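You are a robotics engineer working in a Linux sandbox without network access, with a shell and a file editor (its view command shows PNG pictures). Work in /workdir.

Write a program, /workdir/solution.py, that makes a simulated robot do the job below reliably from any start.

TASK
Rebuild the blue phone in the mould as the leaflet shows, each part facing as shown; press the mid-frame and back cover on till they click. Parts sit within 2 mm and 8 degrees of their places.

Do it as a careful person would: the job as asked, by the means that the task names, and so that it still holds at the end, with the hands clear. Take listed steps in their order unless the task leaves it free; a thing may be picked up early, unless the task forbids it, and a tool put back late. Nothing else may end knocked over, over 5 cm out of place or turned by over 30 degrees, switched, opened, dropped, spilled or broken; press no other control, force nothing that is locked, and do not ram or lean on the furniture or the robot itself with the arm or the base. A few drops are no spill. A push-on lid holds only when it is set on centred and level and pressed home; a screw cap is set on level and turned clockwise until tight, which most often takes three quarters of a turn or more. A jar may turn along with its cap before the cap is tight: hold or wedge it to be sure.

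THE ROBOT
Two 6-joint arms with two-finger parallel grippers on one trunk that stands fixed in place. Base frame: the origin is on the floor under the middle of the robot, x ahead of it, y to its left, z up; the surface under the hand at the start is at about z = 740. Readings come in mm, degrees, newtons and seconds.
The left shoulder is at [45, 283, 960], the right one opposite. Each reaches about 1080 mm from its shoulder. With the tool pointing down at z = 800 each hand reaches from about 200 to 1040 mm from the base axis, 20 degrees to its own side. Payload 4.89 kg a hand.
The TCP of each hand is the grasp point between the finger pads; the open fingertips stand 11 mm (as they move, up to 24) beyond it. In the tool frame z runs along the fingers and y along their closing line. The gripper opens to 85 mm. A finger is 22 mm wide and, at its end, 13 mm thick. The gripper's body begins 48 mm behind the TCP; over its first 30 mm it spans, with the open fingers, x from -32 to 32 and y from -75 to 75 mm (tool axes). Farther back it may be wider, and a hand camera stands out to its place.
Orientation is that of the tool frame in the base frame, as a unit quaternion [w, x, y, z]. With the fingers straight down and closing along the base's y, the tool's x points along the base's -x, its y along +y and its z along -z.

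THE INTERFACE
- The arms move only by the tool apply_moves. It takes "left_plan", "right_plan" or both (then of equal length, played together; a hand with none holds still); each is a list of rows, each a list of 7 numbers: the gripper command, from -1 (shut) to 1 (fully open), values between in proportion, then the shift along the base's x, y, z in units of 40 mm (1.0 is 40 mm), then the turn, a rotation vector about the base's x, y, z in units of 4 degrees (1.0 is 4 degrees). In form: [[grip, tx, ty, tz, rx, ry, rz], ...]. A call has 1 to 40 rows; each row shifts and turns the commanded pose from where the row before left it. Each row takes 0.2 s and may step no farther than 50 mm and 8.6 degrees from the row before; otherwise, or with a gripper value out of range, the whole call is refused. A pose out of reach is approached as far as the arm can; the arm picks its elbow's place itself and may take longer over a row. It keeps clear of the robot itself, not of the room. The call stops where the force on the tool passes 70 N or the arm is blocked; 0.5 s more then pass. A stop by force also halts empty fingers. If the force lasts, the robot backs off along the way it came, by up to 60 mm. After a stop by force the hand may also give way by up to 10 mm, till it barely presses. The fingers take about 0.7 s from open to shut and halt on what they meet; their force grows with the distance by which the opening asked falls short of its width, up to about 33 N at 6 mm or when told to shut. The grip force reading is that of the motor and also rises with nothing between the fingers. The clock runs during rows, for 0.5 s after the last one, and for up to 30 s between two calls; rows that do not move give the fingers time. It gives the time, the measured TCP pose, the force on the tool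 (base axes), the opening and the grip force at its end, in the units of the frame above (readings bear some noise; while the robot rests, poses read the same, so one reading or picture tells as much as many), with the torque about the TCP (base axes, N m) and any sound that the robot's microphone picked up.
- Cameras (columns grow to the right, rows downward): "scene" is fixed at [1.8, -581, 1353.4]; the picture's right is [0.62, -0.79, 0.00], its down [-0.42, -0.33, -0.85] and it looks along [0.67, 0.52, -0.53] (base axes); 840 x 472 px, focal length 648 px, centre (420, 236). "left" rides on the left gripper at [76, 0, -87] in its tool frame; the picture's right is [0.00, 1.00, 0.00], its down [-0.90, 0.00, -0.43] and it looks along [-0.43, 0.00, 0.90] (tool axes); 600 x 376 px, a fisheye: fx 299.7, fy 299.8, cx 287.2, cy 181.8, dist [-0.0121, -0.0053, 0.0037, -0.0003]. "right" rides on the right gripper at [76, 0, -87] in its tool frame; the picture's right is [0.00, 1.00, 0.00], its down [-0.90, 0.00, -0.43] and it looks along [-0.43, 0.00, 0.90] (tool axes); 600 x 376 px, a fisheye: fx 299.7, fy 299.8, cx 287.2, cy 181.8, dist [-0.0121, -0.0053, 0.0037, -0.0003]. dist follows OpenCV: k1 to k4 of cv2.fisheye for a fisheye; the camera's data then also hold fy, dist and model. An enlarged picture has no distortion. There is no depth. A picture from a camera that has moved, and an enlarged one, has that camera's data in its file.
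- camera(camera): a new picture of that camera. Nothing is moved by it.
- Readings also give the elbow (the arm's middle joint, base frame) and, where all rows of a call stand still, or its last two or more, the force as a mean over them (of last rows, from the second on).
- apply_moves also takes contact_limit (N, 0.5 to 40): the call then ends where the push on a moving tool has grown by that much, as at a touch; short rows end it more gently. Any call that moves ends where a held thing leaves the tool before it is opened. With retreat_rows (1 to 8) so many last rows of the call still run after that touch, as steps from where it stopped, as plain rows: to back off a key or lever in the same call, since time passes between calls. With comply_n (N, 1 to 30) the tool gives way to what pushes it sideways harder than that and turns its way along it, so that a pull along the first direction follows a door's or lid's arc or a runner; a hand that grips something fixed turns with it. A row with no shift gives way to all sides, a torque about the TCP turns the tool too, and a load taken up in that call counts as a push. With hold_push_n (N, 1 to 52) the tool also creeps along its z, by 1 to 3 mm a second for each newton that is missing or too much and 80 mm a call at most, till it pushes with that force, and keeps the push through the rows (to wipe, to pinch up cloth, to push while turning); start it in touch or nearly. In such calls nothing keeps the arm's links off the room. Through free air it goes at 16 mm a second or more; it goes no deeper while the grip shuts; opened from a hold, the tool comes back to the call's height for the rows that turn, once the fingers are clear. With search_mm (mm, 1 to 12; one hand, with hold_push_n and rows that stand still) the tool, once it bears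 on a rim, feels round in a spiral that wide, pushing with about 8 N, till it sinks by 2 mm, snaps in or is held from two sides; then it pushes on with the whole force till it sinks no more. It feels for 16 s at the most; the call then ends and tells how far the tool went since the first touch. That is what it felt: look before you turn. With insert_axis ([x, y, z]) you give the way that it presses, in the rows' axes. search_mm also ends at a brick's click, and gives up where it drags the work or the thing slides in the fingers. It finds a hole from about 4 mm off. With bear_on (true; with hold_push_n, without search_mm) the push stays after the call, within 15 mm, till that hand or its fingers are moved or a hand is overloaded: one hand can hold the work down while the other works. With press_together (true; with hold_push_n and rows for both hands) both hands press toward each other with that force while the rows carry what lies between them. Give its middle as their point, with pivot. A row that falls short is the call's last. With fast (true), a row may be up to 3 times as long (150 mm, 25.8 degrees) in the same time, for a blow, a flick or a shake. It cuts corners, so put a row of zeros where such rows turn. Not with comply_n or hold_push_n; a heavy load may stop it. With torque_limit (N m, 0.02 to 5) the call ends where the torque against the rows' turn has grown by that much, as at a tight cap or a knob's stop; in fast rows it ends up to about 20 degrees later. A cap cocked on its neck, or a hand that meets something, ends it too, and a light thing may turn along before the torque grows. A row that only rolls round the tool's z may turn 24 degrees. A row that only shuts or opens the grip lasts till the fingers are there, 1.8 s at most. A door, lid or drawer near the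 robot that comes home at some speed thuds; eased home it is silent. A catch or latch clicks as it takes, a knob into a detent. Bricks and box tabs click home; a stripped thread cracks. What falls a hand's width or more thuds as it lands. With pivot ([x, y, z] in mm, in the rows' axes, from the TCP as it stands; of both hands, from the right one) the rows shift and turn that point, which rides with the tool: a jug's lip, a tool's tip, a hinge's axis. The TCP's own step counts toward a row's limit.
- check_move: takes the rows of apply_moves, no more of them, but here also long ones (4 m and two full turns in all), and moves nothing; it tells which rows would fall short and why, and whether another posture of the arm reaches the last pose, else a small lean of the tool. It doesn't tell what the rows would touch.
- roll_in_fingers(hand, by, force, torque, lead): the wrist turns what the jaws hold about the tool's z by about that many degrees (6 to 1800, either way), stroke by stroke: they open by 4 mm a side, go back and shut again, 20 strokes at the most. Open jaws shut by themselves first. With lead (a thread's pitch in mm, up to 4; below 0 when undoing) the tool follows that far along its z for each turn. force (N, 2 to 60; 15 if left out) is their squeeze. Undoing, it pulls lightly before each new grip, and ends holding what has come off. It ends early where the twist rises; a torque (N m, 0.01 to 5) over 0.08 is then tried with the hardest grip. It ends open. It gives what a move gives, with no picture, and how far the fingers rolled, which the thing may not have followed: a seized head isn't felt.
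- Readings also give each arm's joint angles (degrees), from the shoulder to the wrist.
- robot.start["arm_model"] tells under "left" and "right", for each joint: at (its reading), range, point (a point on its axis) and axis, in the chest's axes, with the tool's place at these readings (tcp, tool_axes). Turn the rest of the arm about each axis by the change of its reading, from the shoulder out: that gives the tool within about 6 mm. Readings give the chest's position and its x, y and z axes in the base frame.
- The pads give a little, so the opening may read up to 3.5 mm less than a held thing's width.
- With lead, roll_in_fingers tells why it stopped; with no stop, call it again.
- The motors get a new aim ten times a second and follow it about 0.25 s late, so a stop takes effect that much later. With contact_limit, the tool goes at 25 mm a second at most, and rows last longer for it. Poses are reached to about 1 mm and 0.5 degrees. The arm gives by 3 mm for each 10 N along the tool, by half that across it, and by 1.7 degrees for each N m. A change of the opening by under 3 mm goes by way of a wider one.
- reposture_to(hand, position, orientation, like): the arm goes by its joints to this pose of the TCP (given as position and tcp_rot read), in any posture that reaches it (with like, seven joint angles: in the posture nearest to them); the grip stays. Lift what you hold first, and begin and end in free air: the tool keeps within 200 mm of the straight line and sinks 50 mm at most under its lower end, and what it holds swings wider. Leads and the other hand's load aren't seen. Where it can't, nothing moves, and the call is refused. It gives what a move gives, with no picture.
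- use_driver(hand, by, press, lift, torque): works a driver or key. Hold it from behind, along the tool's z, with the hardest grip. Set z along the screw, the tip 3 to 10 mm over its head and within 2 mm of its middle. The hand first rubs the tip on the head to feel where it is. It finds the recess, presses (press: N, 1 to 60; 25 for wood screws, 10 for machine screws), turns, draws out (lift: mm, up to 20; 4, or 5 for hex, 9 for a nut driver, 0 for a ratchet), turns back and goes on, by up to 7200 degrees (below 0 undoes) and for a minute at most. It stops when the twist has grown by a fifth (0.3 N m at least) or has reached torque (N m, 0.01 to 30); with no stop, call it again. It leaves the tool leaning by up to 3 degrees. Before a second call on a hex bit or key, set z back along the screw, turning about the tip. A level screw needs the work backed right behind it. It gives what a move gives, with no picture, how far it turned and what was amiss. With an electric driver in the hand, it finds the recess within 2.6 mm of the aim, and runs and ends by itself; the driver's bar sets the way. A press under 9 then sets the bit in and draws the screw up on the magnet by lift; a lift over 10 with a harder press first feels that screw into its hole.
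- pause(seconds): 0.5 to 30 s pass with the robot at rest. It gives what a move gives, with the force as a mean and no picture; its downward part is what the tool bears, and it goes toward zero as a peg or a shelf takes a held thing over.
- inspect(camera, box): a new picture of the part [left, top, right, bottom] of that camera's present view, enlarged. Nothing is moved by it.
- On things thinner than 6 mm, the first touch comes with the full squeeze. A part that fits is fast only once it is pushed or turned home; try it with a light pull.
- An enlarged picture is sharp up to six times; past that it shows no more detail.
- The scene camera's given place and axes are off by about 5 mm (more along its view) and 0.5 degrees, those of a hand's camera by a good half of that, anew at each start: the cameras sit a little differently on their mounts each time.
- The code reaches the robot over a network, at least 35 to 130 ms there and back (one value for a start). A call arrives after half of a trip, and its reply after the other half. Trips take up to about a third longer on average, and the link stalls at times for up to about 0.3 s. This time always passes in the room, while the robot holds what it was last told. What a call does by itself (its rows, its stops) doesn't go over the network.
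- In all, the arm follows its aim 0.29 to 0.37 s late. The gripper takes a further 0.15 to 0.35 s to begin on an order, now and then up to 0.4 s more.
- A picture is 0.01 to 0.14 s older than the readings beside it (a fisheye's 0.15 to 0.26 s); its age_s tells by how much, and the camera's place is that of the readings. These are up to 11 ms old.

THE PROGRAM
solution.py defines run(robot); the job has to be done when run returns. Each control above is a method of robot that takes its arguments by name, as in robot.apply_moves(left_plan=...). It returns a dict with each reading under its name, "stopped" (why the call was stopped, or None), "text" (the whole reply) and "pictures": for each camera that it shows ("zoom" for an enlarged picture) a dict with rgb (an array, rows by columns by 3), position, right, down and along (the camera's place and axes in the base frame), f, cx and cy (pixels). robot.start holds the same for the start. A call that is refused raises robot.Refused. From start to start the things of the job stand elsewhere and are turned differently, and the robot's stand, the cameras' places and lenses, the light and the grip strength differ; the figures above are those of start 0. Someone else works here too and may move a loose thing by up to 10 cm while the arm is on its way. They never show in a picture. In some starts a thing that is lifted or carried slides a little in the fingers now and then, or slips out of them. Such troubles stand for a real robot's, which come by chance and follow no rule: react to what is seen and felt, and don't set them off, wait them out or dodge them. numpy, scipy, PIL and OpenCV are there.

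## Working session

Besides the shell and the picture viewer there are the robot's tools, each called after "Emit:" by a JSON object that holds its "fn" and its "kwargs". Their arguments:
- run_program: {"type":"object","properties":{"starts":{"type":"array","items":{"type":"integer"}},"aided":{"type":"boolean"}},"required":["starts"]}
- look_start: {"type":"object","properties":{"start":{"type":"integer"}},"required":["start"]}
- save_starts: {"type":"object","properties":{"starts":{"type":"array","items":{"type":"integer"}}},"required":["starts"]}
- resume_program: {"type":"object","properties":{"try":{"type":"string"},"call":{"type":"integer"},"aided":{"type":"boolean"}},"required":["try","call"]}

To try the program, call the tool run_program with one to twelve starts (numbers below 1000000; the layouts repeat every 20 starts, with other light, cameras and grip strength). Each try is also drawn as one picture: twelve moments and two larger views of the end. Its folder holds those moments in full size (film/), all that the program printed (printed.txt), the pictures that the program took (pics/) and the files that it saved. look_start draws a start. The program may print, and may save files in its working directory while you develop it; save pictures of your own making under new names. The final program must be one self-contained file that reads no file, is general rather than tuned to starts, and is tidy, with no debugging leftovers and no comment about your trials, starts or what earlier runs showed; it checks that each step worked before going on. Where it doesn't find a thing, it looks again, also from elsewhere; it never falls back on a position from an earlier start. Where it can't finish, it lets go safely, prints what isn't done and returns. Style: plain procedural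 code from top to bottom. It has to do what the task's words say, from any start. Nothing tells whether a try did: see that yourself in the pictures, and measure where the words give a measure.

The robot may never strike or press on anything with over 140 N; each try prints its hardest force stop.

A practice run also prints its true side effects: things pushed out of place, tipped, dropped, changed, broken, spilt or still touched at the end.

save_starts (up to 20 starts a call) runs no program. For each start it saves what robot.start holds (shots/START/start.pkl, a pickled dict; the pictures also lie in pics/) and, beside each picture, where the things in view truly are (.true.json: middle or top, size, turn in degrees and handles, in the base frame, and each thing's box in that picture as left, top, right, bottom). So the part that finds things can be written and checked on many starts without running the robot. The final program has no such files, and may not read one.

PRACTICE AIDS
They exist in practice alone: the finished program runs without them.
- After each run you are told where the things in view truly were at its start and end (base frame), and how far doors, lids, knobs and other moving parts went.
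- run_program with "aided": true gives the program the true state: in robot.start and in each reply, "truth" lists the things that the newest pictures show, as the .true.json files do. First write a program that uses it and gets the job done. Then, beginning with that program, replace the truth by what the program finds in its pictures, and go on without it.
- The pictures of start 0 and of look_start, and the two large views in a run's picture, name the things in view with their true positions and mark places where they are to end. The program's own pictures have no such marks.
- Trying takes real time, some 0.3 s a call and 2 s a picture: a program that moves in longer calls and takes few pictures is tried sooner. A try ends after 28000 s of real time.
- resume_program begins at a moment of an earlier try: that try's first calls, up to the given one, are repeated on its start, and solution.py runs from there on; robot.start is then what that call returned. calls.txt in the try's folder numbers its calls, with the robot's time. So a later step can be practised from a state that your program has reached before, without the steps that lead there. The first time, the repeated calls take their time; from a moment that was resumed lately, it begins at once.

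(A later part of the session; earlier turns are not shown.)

```bash
cd /workdir && cat src/f_find.py src/g_handle.py
```

```text
# ---------------------------------------------------------------- finding things

TILES = [(x, y, TABLE + 4) for x, rows in zip((-285, -95, 95, 285), (1, -1, 1, -1)) for y in (-90, 95)[::rows]]
FAR_TILES = [(x, 250, TABLE + 4) for x in (230, -230)]
LEAST_MERIT = {'back cover': 0.75, 'motor': 0.85, 'mould': 0.9}


def convincing(name, found, leeway=0):
    return found is not None and found.support > 0.45 and merit(found) > LEAST_MERIT.get(name, 1.15) - leeway


def blockers(name, held=()):
    """The bodies at the mould that may hide a thing."""
    places = {'mould': world.mould, **others(name, world.placed), **dict(held)}
    return [(BODIES[other], place) for other, place in places.items() if other != name]


def find_mould(hand):
    for x, y in [(540, 0), (540, 250), (400, -100), (680, -100), (400, 150)]:
        point = np.array([x, y, BENCH_HEIGHT - TABLE])
        move(hand, viewpoint(hand, point, 0, 430, 16), rest=2)
        found = recognise([look(hand, point, 270)], 'mould', point, 190, 15)
        if convincing('mould', found):
            return pose((*found.pose[:2, 3], point[2]), (0, 0, yaw_of(found.pose)))
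    raise Trouble('the mould was not found')


def calibrate(hand):
    """Corrects the camera's mount, and the mould's pose, by views with the wrist turned four ways."""
    centre, sights = world.mould[:3, 3], []
    for turn in (-135, -45, 45, 135):
        view = view_from(hand, centre, 100, easy_yaw(hand, centre) + turn, 250, 13)
        found = recognise([view], 'mould', centre, 25, 15)
        if convincing('mould', found):
            sights.append((view.camera, inv(view.camera) @ found.pose))
    if len(sights) < 3:
        raise Trouble('the mould could not be seen well enough')

    def misfit(x):
        mould = pose((*x[6:8], centre[2]), (0, 0, x[8]))
        errors = [six_of(inv(mould) @ camera @ pose_of(x[:6]) @ seen) * [1, 1, 1, 4, 4, 4] for camera, seen in sights]
        return np.r_[np.ravel(errors), x[:6] * [0.1, 0.1, 0.1, 1.5, 1.5, 1.5]]

    x = least_squares(misfit, np.r_[np.zeros(6), centre[:2], yaw_of(world.mould)], loss='soft_l1').x
    hand.mount = hand.mount @ pose_of(x[:6])
    world.mould = pose((*x[6:8], centre[2]), (0, 0, x[8]))


def gauge_fingertips(hand):
    """Touches the bare pad and looks at the mould, to learn where the fingertips end in the camera's picture."""
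    hand.asked, errors = 12, []
    tool = upright(carry(world.mould, (0, 0, PAD + tip_length(12))), square_yaw(hand, world.mould[:3, 3]))
    travel(hand, raised(tool, 8))
    for _ in range(3):
        if touch(hand, raised(tool, -5)):
            found = fit([look(hand, world.mould[:3, 3], 85)], 'mould', world.mould, spread(3, 0.3), 4)
            if found.support > 0.5:
                errors.append(carry(inv(hand.aim) @ found.pose, (0, 0, PAD))[2] - tip_length(hand.opening))
        back_off(hand, 5)
    if not errors:
        raise Trouble('the fingertips could not be gauged on the mould')
    hand.mount = raised(hand.mount, -np.mean(errors))


def wide_views(points, turn):
    views = []
    for point in points:
        hand = hand_for(point)
        views.append((point, view_from(hand, point, 155, wrap(yaw_of(world.mould), 90) + turn, 400, 16)))
    return views


def sightings(name, views, leans, rejected):
    """Where a part may lie, going by wide views, the likeliest point first."""
    body, known = BODIES[name], height_map(others(name))
    known[known <= np.minimum(height_map({}), 2)] = -100

    def handicap(eye, rays):
        levels = [eye + rays * (world.mould[2, 3] + z - eye[2]) / rays[:, 2:] for z in (TABLE + 1, 0, 8)]
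        x, y, _ = on_bench(levels[0]).T
        beyond = (abs(x) > 400) | (y < BENCH_EDGE) | (y > LEAFLET_FOOT + np.where(abs(x) < 130, 35, 125))
        doubts = [norm((levels[1] - point)[:, :2], axis=1) < 12 for point in rejected]
        doubts.append((abs(x) > BENCH_SIDE) | (y > LEAFLET_FOOT + 10))
        return 0.25 * (clearance(known, np.array(levels)) < 0).any(0) + 0.2 * sum(doubts) + 9 * beyond

    fits = []
    for lean in leans:
        guesses = [(*found, view) for at, view in views for found in search(view, name, at, 105, lean, 4, handicap)]
        fits += [(score, fit([view], name, guess, spread(5, 12), 1.3 * pixel_size(body)))
                 for score, guess, view in sorted(guesses, key=lambda guess: -guess[0])[:6]]
    points = []
    for _, found in sorted(fits, key=lambda pair: -2 * pair[0] - merit(pair[1])):
        point = carry(found.pose, body.middle)
        if all(norm(point - other) > 12 for other in points):
            points.append(point)
    return points[:3]


def places_to_look(name, survey, rejected):
    """Yields points where a part may lie, looking ever more widely."""
    last = [centre_of(name)] if name in world.parts else []
    yield from last
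    for lean in (40, 180):
        yield from sightings(name, survey, [lean], rejected)
    for turn in (0, 90, -90):
        for points in (last, carry(world.mould, TILES), carry(world.mould, FAR_TILES)):
            yield from sightings(name, wide_views(points, turn), [40, 180], rejected)


def settled(name, found):
    """A part's pose, made to rest on what is under it, and exactly flat if it lies face up over level ground."""
    body, heights = BODIES[name], height_map(others(name))
    underside = carry(found.pose, hull_points(name) * [1, 1, 0])
    ground = (underside[:, 2] - clearance(heights, inset(underside, 2))).max()
    level = np.mean(underside[:, 2] - clearance(heights, underside) > ground - 0.1) > 0.65
    if not level or tilt_of(found.pose) > min(11, 150 / body.radius) or not -8 < found.pose[2, 3] - ground < 5.5:
        gap = clearance(-widened(-heights, 1.5), carry(found.pose, body.points)).min()
        sight = sum(view.camera[:3, 3] - found.pose[:3, 3] for view in found.views)
        return pose(-gap * (gap < 4.5) * sight / sight[2]) @ found.pose
    flat = pose((*found.pose[:2, 3], ground), (0, 0, yaw_of(found.pose)))
    flat = fit(found.views, name, flat, spread((2, 2, 3), (0.1, 0.1, 3)), 1.5, blockers(name)).pose
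    return pose((*flat[:2, 3], ground), (0, 0, yaw_of(flat)))


def plausible(name, found):
    """Whether a part in this pose would be neither sunk in the bench nor afloat."""
    points = carry(found.pose, BODIES[name].points)
    return (clearance(-widened(-height_map({}), 2), points).min() > -7
            and clearance(widened(height_map(others(name)), 2), points).min() < 6)


def find(name, survey=()):
    """Measures how a part lies. A fair match will do where other views have shown one at the same place."""
    body, fair, rejected = BODIES[name], [], []
    for attempt, point in enumerate(places_to_look(name, survey, rejected)):
        views = close_views(point, 1.1 * body.radius + 22, attempt + len(world.failed))
        matches = []
        for lean in (60, 180):
            if not any(merit(found) > 1.3 for found in matches):
                found = recognise(views, name, point, max(22, 0.7 * body.radius), lean, blockers(name))
                matches += [found] if convincing(name, found, 0.2) and plausible(name, found) else []
        if not matches:
            rejected.append(point)
            continue
        found = max(matches, key=merit)
        centre = carry(found.pose, body.middle)
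        if convincing(name, found) or any(norm(centre - at) < 5 for at in fair):
            world.parts[name] = settled(name, found)
            return
        fair.append(centre)
    raise Trouble(f'the {name} was not found')


# ---------------------------------------------------------------- handling
# A hold is the pose of a part in the tool's axes, and whether that is known well enough to seat the part.

SQUEEZE = 3


def holding(hand):
    return hand.opening > hand.asked + 1.4


def let_go(hand):
    set_opening(hand, hand.opening + 2 * GAP)
    back_off(hand, 30)


def watch(hand, name, hold, view, leeway):
    """Measures the held part anew. A small one that has slid by more than leeway is no longer known."""
    doubt = spread((1.5, 1.5, 0.02), (0.3, 0.3, 1 if name == 'motor' else 3)) if is_small(name) else spread(3, 6)
    found = refit([view], name, hand.aim @ hold.pose, doubt)
    place = inv(hand.aim) @ found.pose
    slid = is_small(name) and deviation(name, place, hold.pose)[0] > leeway
    hold.known &= holding(hand) and found.support > 0.45 and not slid
    if hold.known:
        hold.pose = place


def hover(hand, name, tips, opening):
    """Brings the fingertips to just over a pose by a last look at a part, and gives the hand's pose for it or None."""
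    body, tool = BODIES[name], tips @ pose((0, 0, -tip_length(opening - 2 * GAP)))
    hand.asked = opening
    if travel(hand, tool @ pose((0, 0, -35))) or touch(hand, tool @ pose((0, 0, -12 if opening else -30)), 4):
        return None
    doubt = spread((1.5, 1.5, 0.3), (0.5, 0.5, 2)) if is_small(name) else spread(1.5, 1.5)
    found = refit([look(hand, centre_of(name), body.radius + 10)], name, world.parts[name], doubt, blockers(name))
    shift = (found.pose @ inv(world.parts[name]) @ tips)[:3, 3] - tips[:3, 3]
    if found.support < 0.4 or norm(shift) > 4.5 or norm(six_of(inv(tool) @ hand.aim)[3:]) > 3:
        return None
    tool, world.parts[name] = pose(0.7 * shift) @ tool, pose(0.7 * shift) @ world.parts[name]
    return None if touch(hand, tool @ pose((0, 0, -8)), 5) else tool


def approach(hand, name, grasp):
    """Brings the open fingers round a part, and tells whether they got there."""
    tool, beyond = hover(hand, name, grasp.pose, grasp.width + 2 * GAP), 2.5 * grasp.grounded
    if tool is None:
        return False
    short = touch(hand, tool @ pose((0, 0, beyond)))
    grasp.flush &= short > 0
    return short - beyond < min(2.2, grasp.bite)


def pick(hand, name, grasp):
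    """Takes hold of a part and lifts it. Gives the hold, or None if the fingers didn't get it."""
    if approach(hand, name, grasp):
        for asked in grasp.width - SQUEEZE - np.array([0, 3.2, 6.4]):
            if not holding(hand):
                set_opening(hand, max(0, asked))
    if not holding(hand) or hand.opening > grasp.width + 3:
        if hand.asked < grasp.width:
            set_opening(hand, grasp.width + 2 * GAP)
        back_off(hand, 30)
        return None
    hold = SimpleNamespace(pose=inv(hand.aim) @ world.parts[name], known=grasp.flush or not is_small(name))
    if grasp.flush:
        hold.pose[2, 3] = tip_length(hand.opening)
    watch(hand, name, hold, look(hand, centre_of(name), BODIES[name].radius + 8), 4)
    move(hand, raised(hand.aim, 14), stride=7)
    if hold.known:
        watch(hand, name, hold, look(hand, (hand.aim @ hold.pose)[:3, 3], BODIES[name].radius + 8), 0.6)
    return hold


def take_to(hand, name, hold, goal):
    """Carries a held part slowly to a pose of the hand, low over all that lies on the way."""
    heights = np.maximum(0, widened(height_map(others(name)), 25))
    fingers = hand_points(hand.opening) + (0, 0, tip_length(hand.opening))
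    points = np.r_[fingers, carry(hold.pose, hull_points(name))]
    path = path_through(hand, [*turning_points(hand.aim, goal), goal], 15)
    path = [raised(tool, 7 - clearance(heights, carry(tool, points)).min()) for tool in path]
    return move(hand, *path, goal, stride=25, rest=2)


def lay_down(hand, name, hold):
    """Lays a held part on a free spot, as nearly face up and as nearly turned to its seat as the hand can."""
    pitch = np.degrees(np.arctan2(hold.pose[0, 2], -hold.pose[2, 2]))
    lean = pose(turn=(0, np.clip(pitch, -greatest_lean(-1), greatest_lean(1)), 0))
    fingers, options = hand_points(hand.opening) + (0, 0, tip_length(hand.opening)), []
    for turn in (0, 90, 180, 270):
        spot = free_spot(name, turn)
        tool = upright((0, 0, 0), yaw_of(spot @ inv(hold.pose))) @ lean
        corners = carry(tool @ hold.pose, hull_points(name))
        lowest = np.r_[corners, carry(tool, fingers)][:, 2].min()
        tool[:3, 3] = spot[:3, 3] - (*corners[:, :2].mean(0), lowest)
        reach = leaflet_overlap(carry(tool, fingers), spot[:3, 3])
        twist = abs(wrist_turn(hand, tool))
        options.append((abs(wrap(turn)) / 2 + twist / 3 + 1000 * (twist > WRIST_RANGE - 10) + 20 * reach, tool))
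    tool = min(options, key=lambda option: option[0])[1]
    take_to(hand, name, hold, raised(tool, 12))
    if holding(hand):
        touch(hand, raised(tool, -4), 1.5)


def bring_to_seat(hand, name, hold, seat):
    """Steers a held part by sight to just over its seat, and tells whether it is there."""
    base = 'mould' if is_large(name) else 'screen frame'
    home = world.mould if is_large(name) else world.parts[base]
    in_phone = widened(height_map(others(name, world.placed)), 1)
    if take_to(hand, name, hold, raised(seat @ inv(hold.pose), 12)):
        return False
    spare = 0
    for attempt in range(18):
        view = look(hand, seat[:3, 3], max(45, BODIES[name].radius + 12))
        watch(hand, name, hold, view, 0.6)
        tips = seat @ inv(hold.pose) @ pose((0, 0, tip_length(hand.opening)))
        height = release_height(name, carry(tips, hand_points(hand.opening)), in_phone) + spare
        found = refit([view], base, home, spread(1.2, 0.15), blockers(base, {name: hand.aim @ hold.pose}))
        if not hold.known or height > 8 or found.support < 0.3:
            break
        target = raised(found.pose @ inv(home) @ seat, height)
        sideways, heights = deviation(name, hand.aim @ hold.pose, target)
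        if sideways < 0.45 + 0.25 * is_large(name) + 0.035 * attempt and abs(heights.mean()) < 1:
            return True
        error = six_of(inv(hand.aim) @ target @ inv(hold.pose))
        goal = hand.aim @ pose_of(error * (1 if norm(error[:3]) > 2.5 else max(0.3, 1 / (attempt + 1))))
        spare += 0.6 * bool(move(hand, raised(goal, 3), goal, stride=3, rest=2, contact_limit=3))
    move(hand, raised(hand.aim, 20), stride=10)
    return False


def drag_part(hand, name, drag):
    world.failed += [drag.pose, pose(centre_of(name))]
    tool = hover(hand, name, drag.pose, 0)
    if tool is not None and touch(hand, raised(tool, -6)):
        motion = pose(centre_of(name) + drag.shift, (0, 0, drag.turn)) @ pose(-centre_of(name))
        move(hand, motion @ hand.aim, stride=2, hold_push_n=3)
        world.parts[name] = motion @ world.parts[name]
    back_off(hand, 30)


def transfer(hand, name, grasp):
    """Picks a part up and puts it down: in the grasp's seat if it can, else on a free spot. Tells if it was seated."""
    hold = pick(hand, name, grasp)
    if hold is None:
        world.failed.append(grasp.pose)
        return False
    seated = hold.known and grasp.seat is not None and bring_to_seat(hand, name, hold, grasp.seat)
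    if not seated and holding(hand):
        lay_down(hand, name, hold)
    place = hand.aim @ hold.pose
    world.parts[name] = grasp.seat if seated else raised(place, -clearance(height_map(others(name)), place[:3, 3]))
    let_go(hand)
    return seated


def move_part(name, to_seat):
    """Takes a part one step toward its seat, or toward a free spot.

    Tells whether it should now be in its seat. Otherwise the part has been looked for anew.
    """
    hand, drags = hand_for(centre_of(name)), tried(pose(centre_of(name)))
    nudge = choose_nudge(hand, name) if to_seat and name not in PRESSED and drags < 1.6 and off_seat(name) < 5 else None
    if nudge:
        drag_part(hand, name, nudge)
        world.parts[name] = nearest_seat(name, world.parts[name])
        return True
    grasp = choose_grasp(hand, name, to_seat)
    drag = choose_drag(hand, name, to_seat) if grasp is None or (grasp.cost > 7 and drags < 0.2) else None
    if drag and (grasp is None or drag.cost < grasp.cost):
        drag_part(hand, name, drag)
    elif grasp is None:
        world.failed.append(pose(centre_of(name)))
    elif transfer(hand, name, grasp):
        return True
    find(name)
    return False


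def clicked():
    return 'snap' in world.sounds or 'click' in world.sounds


def press(name):
    """Presses a part on until it clicks, in its middle, since a push near an end would lever the clips open."""
    hand, top = world.hand, carry(world.parts[name], (0, 0, BODIES[name].size[2]))
    tool = raised(upright(top, square_yaw(hand, top)), tip_length(0))
    hand.asked = 0
    travel(hand, raised(tool, 10))
    touch(hand, raised(tool, -4))
    for force in (10, 14, 20, 28):
        if not clicked():
            play(hand, [[0] * 6] * 6, hold_push_n=force)
    back_off(hand, 25)
    hand.aim = reading(hand.side)
    return clicked()
```

```bash
cd /workdir && cat src/h_job.py tail_dev.py summ.py
```

```text
# ---------------------------------------------------------------- the job

ATTEMPTS = 20


def align(views, name, place):
    """Corrects the views' cameras by a thing whose pose is known."""
    for view in views:
        found = refit([view], name, place, spread(2, 0.2), blockers(name))
        if found.support > 0.35:
            view.camera, view.play = place @ inv(found.pose) @ view.camera, 0.1


def misplaced(names, attempt):
    """Looks at parts in the phone, and gives the fits of those that aren't in their seats, by name."""
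    radius = max(BODIES[name].radius for name in names)
    views = close_views(seat_of(names[0])[:3, 3] + (0, 0, 3), max(radius + 10, 35), attempt)
    align(views, *(('mould', world.mould) if is_large(names[0]) else ('screen frame', world.parts['screen frame'])))
    wrong = {}
    for name in names:
        found = refit(views, name, world.parts.get(name, seat_of(name)), spread(1.5, 4), blockers(name))
        seat = nearest_seat(name, found.pose)
        sideways, heights = deviation(name, found.pose, seat)
        seated = found.support > 0.4 and sideways < 1.6 and heights.max() < (5 if name in PRESSED else 1.2)
        if name == 'screen frame' and not seated:
            return {name: found}
        if name == 'screen frame':
            world.parts[name] = pose((*found.pose[:2, 3], seat[2, 3]), (0, 0, yaw_of(found.pose)))
            align(views, name, world.parts[name])
        elif seated:
            world.parts[name] = seat
        else:
            wrong[name] = found
    return wrong


def check_phone(names):
    """Takes the latest part that two looks show out of its seat off the list of placed ones.

    The parts that ride in a displaced screen frame are forgotten until it is back in the mould.
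    """
    for name in reversed(misplaced(sorted(names, key=ORDER.index), 0)):
        found = misplaced([name], 1).get(name)
        if found:
            world.placed.remove(name)
            for rider in world.placed if name == 'screen frame' else []:
                world.parts.pop(rider, None)
            if convincing(name, found, -0.2):
                world.parts[name] = found.pose
            else:
                find(name)
            return


def footprint(name):
    return cv2.convexHull(np.float32(carry(world.parts[name], hull_points(name))[:, :2]))


def in_the_way(name):
    """Whether a loose part lies on the mould or on another part."""
    x, y, z = on_bench(carry(world.parts[name], hull_points(name))).T
    below = [other for other in others(name) if centre_of(other)[2] < centre_of(name)[2]]
    return (((abs(x) < 48) & (abs(y) < 80) & (z > 1)).any()
            or any(cv2.intersectConvexConvex(footprint(name), footprint(other))[0] > 20 for other in below))


def put_aside(name):
    for _ in range(ATTEMPTS):
        if not in_the_way(name):
            return
        move_part(name, False)
    raise Trouble(f'the {name} could not be put aside')


def prepare():
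    """Finds the mould and the parts, calibrates both hands and clears the mould."""
    move(world.idle, rest_pose(world.idle))
    world.mould = find_mould(world.hand)
    calibrate(world.hand)
    change_hands()
    calibrate(world.hand)
    survey = wide_views(carry(world.mould, TILES[::world.hand.sign]), 0)
    for name in sorted(ORDER, key=lambda name: -BODIES[name].radius):
        find(name, survey)
    for name in sorted(ORDER, key=lambda name: -centre_of(name)[2]):
        put_aside(name)
    gauge_fingertips(world.hand)
    change_hands()
    gauge_fingertips(world.hand)


def assemble():
    attempts = dict.fromkeys(ORDER, 0)
    while len(world.placed) < len(ORDER):
        name = next(name for name in ORDER if name not in world.placed)
        attempts[name] += 1
        if attempts[name] > ATTEMPTS:
            raise Trouble(f'the {name} could not be seated')
        world.sounds, on_phone = '', 'screen frame' in world.placed and in_the_way(name)
        if move_part(name, True) or name in PRESSED and off_seat(name) < 1.6:
            world.placed.append(name)
            check_phone([name] if name in PRESSED else world.placed)
        elif on_phone and name not in PRESSED:
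            check_phone(['screen frame'])
        if name in PRESSED and name in world.placed and not press(name):
            world.placed.remove(name)
            put_aside(name)
            if name == 'mid-frame':
                check_phone(world.placed)
    if 'pop' in world.sounds:
        del world.placed[-len(PRESSED):]
        raise Trouble('a clip has popped open')


def clear_hands():
    """Sets down what the working hand may still hold, and takes the hand away."""
    hand = world.hand
    if holding(hand):
        touch(hand, raised(hand.aim, -80), 2)
        let_go(hand)
    hand.asked = min(85, max(hand.asked, hand.opening))
    move(hand, raised(hand.aim, max(0, BENCH_HEIGHT + 200 - hand.aim[2, 3])), rest_pose(hand))


def run(robot):
    world.robot, world.reply = robot, robot.start
    world.parts, world.placed, world.failed, world.sounds = {}, [], [], ''
    world.hand, world.idle = new_hand('left'), new_hand('right')
    try:
        prepare()
        assemble()
        print('The phone is rebuilt.')
    except (Trouble, robot.Refused) as trouble:
        print(f'Stopped: {trouble}. Not done:', ', '.join(name for name in ORDER if name not in world.placed))
    clear_hands()


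import pickle,time,sys
np.set_printoptions(suppress=True,precision=2,linewidth=200)
VIEWS=[]; TRUTH={}; STATES=[]
NAMES={'screen frame':'pocketed screen frame','logic board':'blue logic board','jack':'headphone jack module','earpiece':'silver earpiece module','camera':'square rear camera','speaker':'black and white loudspeaker','port board':'green port board','motor':'round vibration motor','battery':'yellow-banded battery','mid-frame':'small mid-frame','back cover':'blue back cover'}
LOG=open('log.txt','w'); T0=time.process_time()
def log(*a): print(f'[{world.robot.n}]',*a,file=LOG,flush=True)
def note(r):
    t=r.get('truth') or []
    if isinstance(t,dict): t=t.get('things',[])
    for x in t: TRUTH[x['name']]=x
class Spy:
    def __init__(s,r): s.r=r; s.start=r.start; s.Refused=r.Refused; s.n=0; note(r.start)
    def __getattr__(s,k):
        def f(**a):
            r=getattr(s.r,k)(**a); note(r); s.n+=1
            if r.get('heard'): log('HEARD',r['heard'])
            if r.get('stopped'): log('   stop',sys._getframe(3).f_code.co_name,sys._getframe(4).f_code.co_name,str(r['stopped'])[:110],r.get(world.hand.side+'_wrist_force'))
            return r
        return f
def tr(name):
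    t=TRUTH.get(NAMES.get(name)); return t and (t['centre'],t['yaw'],t['tilt'])
_look=look
def look(hand,point,radius):
    v=_look(hand,point,radius); v.n=len(VIEWS)
    VIEWS.append(dict(png=cv2.imencode('.jpg',v.rgb.astype(np.uint8),[1,96])[1],f=v.f,centre=v.centre,camera=v.camera,aim=hand.aim,mount=hand.mount,opening=hand.opening,side=hand.side,call=world.robot.n,fits=[],truth=dict(TRUTH),by=sys._getframe(1).f_code.co_name,point=point,parts=dict(world.parts),placed=list(world.placed),mould=getattr(world,'mould',None)))
    return v
_fit=refit
def refit(views,name,guess,*a):
    r=_fit(views,name,guess,*a); by=sys._getframe(1).f_code.co_name
    if by in ('watch','hover','bring_to_seat','misplaced','align','gauge_fingertips'):
        for v in views: VIEWS[v.n]['fits'].append((name,VIEWS[v.n]['camera']@inv(v.camera)@r.pose))
        if by!='align' or r.support<.6: log('   ',by,'v',views[0].n,name,f's{r.support:.2f} c{r.colour:.2f}',six_of(inv(guess)@r.pose),tr(name) if by in ('misplaced','hover') else '')
    return r
_rec=recognise
def recognise(views,name,*a):
    r=_rec(views,name,*a)
    if r:
        for v in views: VIEWS[v.n]['fits'].append((name,r.pose))
        log('  recognise v',views[0].n,name,f's{r.support:.2f} c{r.colour:.2f}',carry(r.pose,BODIES[name].middle),f'yaw {yaw_of(r.pose):.1f} tilt {tilt_of(r.pose):.1f}',tr(name))
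    else: log('  recognise v',views[0].n,name,None,tr(name))
    return r
_dev=deviation
def deviation(name,place,target):
    r=_dev(name,place,target); by=sys._getframe(1).f_code.co_name
    if by!='watch': log('      dev',by,name,f'side {r[0]:.2f} h {r[1].min():.2f}..{r[1].max():.2f}',six_of(inv(target)@place))
    return r
def traced(fn,show):
    f=globals()[fn]
    def g(*a):
        r=f(*a); log(fn,*show(r,*a)); return r
    globals()[fn]=g
traced('find',lambda r,n,*a:(n,centre_of(n),f'yaw {yaw_of(world.parts[n]):.1f} tilt {tilt_of(world.parts[n]):.1f}',tr(n),f'cpu {time.process_time()-T0:.0f}'))
traced('sightings',lambda r,n,v,l,j:(n,l,np.array(r).round().tolist()))
traced('calibrate',lambda r,h:(h.side,six_of(h.mount),six_of(world.mould)))
traced('gauge_fingertips',lambda r,h:(h.side,six_of(h.mount)))
traced('choose_grasp',lambda r,h,n,t:(h.side,n,r and (' '.join(f'{k} {float(v):.1f}' for k,v in vars(r).items() if k not in('pose','seat')),'direct' if r.seat is not None else 'INDIRECT',f'wrist {wrist_turn(h,r.pose):.0f} lean {tilt_of(r.pose@DOWN):.0f}')))
traced('choose_drag',lambda r,h,n,t:(h.side,n,r and (f'cost {r.cost:.1f}',r.shift,r.pose[:3,3]-centre_of(n))))
traced('choose_nudge',lambda r,h,n:(n,r and (r.shift,round(r.turn,1),r.pose[:3,3]-centre_of(n))))
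traced('drag_part',lambda *a:())
traced('touch',lambda r,*a:(f'short {r:.1f}',))
traced('approach',lambda r,*a:(r,))
traced('pick',lambda r,h,n,g:(n,r and (r.known,six_of(DOWN@pose((0,0,-tip_length(h.opening)))@r.pose)),h.asked,h.opening,world.reply[h.side+'_finger_force']))
traced('release_height',lambda r,*a:()) if 0 else None
traced('lay_down',lambda r,h,n,*a:(n,on_bench(h.aim[:3,3]),holding(h)))
traced('bring_to_seat',lambda r,h,n,hold,s:(n,r,hold.known,holding(h),'height',((h.aim@hold.pose)[2,3]-s[2,3]).round(1)))
traced('misplaced',lambda r,*a:(list(r),))
traced('press',lambda r,*a:(r,))
_mp=move_part
def move_part(name,to_seat):
    STATES.append((world.robot.n,name,pickle.dumps({k:v for k,v in vars(world).items() if k not in('robot','reply')}))); log('==== move_part',name,to_seat,'clock',world.reply['clock'])
    return _mp(name,to_seat)
_run=run
def run(robot):
    try: _run(Spy(robot))
    finally:
        pickle.dump(VIEWS,open('views.pkl','wb')); pickle.dump(STATES,open('states.pkl','wb')); log('END',[(n,tr(n)) for n in ORDER]); print('calls',world.robot.n,'views',len(VIEWS),'cpu',round(time.process_time()-T0),'MB',__import__('resource').getrusage(0).ru_maxrss//1024)
import sys,glob,re
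for d in sorted(glob.glob(f'/workdir/runs/{sys.argv[1]}*'),key=lambda d:int(d.split('start')[-1])):
    try: L=open(d+'/log.txt').read().split('\n')
    except Exception: print(d,'no log'); continue
    out=[]; cur=None; n=0
    for l in L:
        m=re.match(r'\[(\d+)\] (.*)',l)
        if not m: continue
        c,t=m.group(1),m.group(2).strip()
        if t.startswith('==== move_part'):
            w=t.split(); nm=' '.join(w[2:-3]); out.append(f'| {nm.split()[0][:5]}'+('' if w[-3]=='True' else '(aside)')); n=0
        elif t.startswith('choose_grasp'):
            if 'INDIRECT' in t and 'aside' not in out[-1]: out.append('ind')
            if t.endswith('None'): out.append('NOGRASP')
        elif t.startswith('choose_nudge'): out.append('nudge'+('None' if t.endswith('None') else ''))
        elif t.startswith('drag_part'): out.append(f'DRAG@{c}')
        elif t.startswith('approach False'): out.append(f'APPR@{c}')
        elif t.startswith('pick') and ' None ' in t: out.append(f'MISS@{c}')
        elif t.startswith('pick') and 'False' in t: out.append('unk')
        elif t.startswith('dev bring'): n+=1
        elif t.startswith('bring_to_seat') and not t.startswith('bring_to_seat v'): out.append(f'{n}' if 'True True True' in t else f'BRING{n}@{c}')
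        elif t.startswith('stop') and 'left the tool' in t: out.append(f'SLIP@{c}')
        elif t.startswith('stop') and 'changed by as much' not in t: out.append(f'STOP@{c}')
        elif t.startswith('stop bring'): out.append('c')
        elif t.startswith('misplaced [') and t!='misplaced []': out.append('?'+t[10:].replace("'",''))
        elif t.startswith('HEARD'): out.append(t[6:])
        elif t.startswith('press False'): out.append(f'NOCLICK@{c}')
        elif t.startswith('recognise v'):
            s=re.search(r' s([\d.]+) c(-?[\d.]+)',t)
            if not s or float(s.group(1))<.5 or float(s.group(1))+float(s.group(2))<1.15: out.append('~'+t.split()[3][:3])
    p=open(d+'/printed.txt').read().strip().split('\n')
    print(d.split('/')[-1],' '.join(out),'=>',p[-2][:90] if len(p)>1 else '',p[-1][:80]); print()
```

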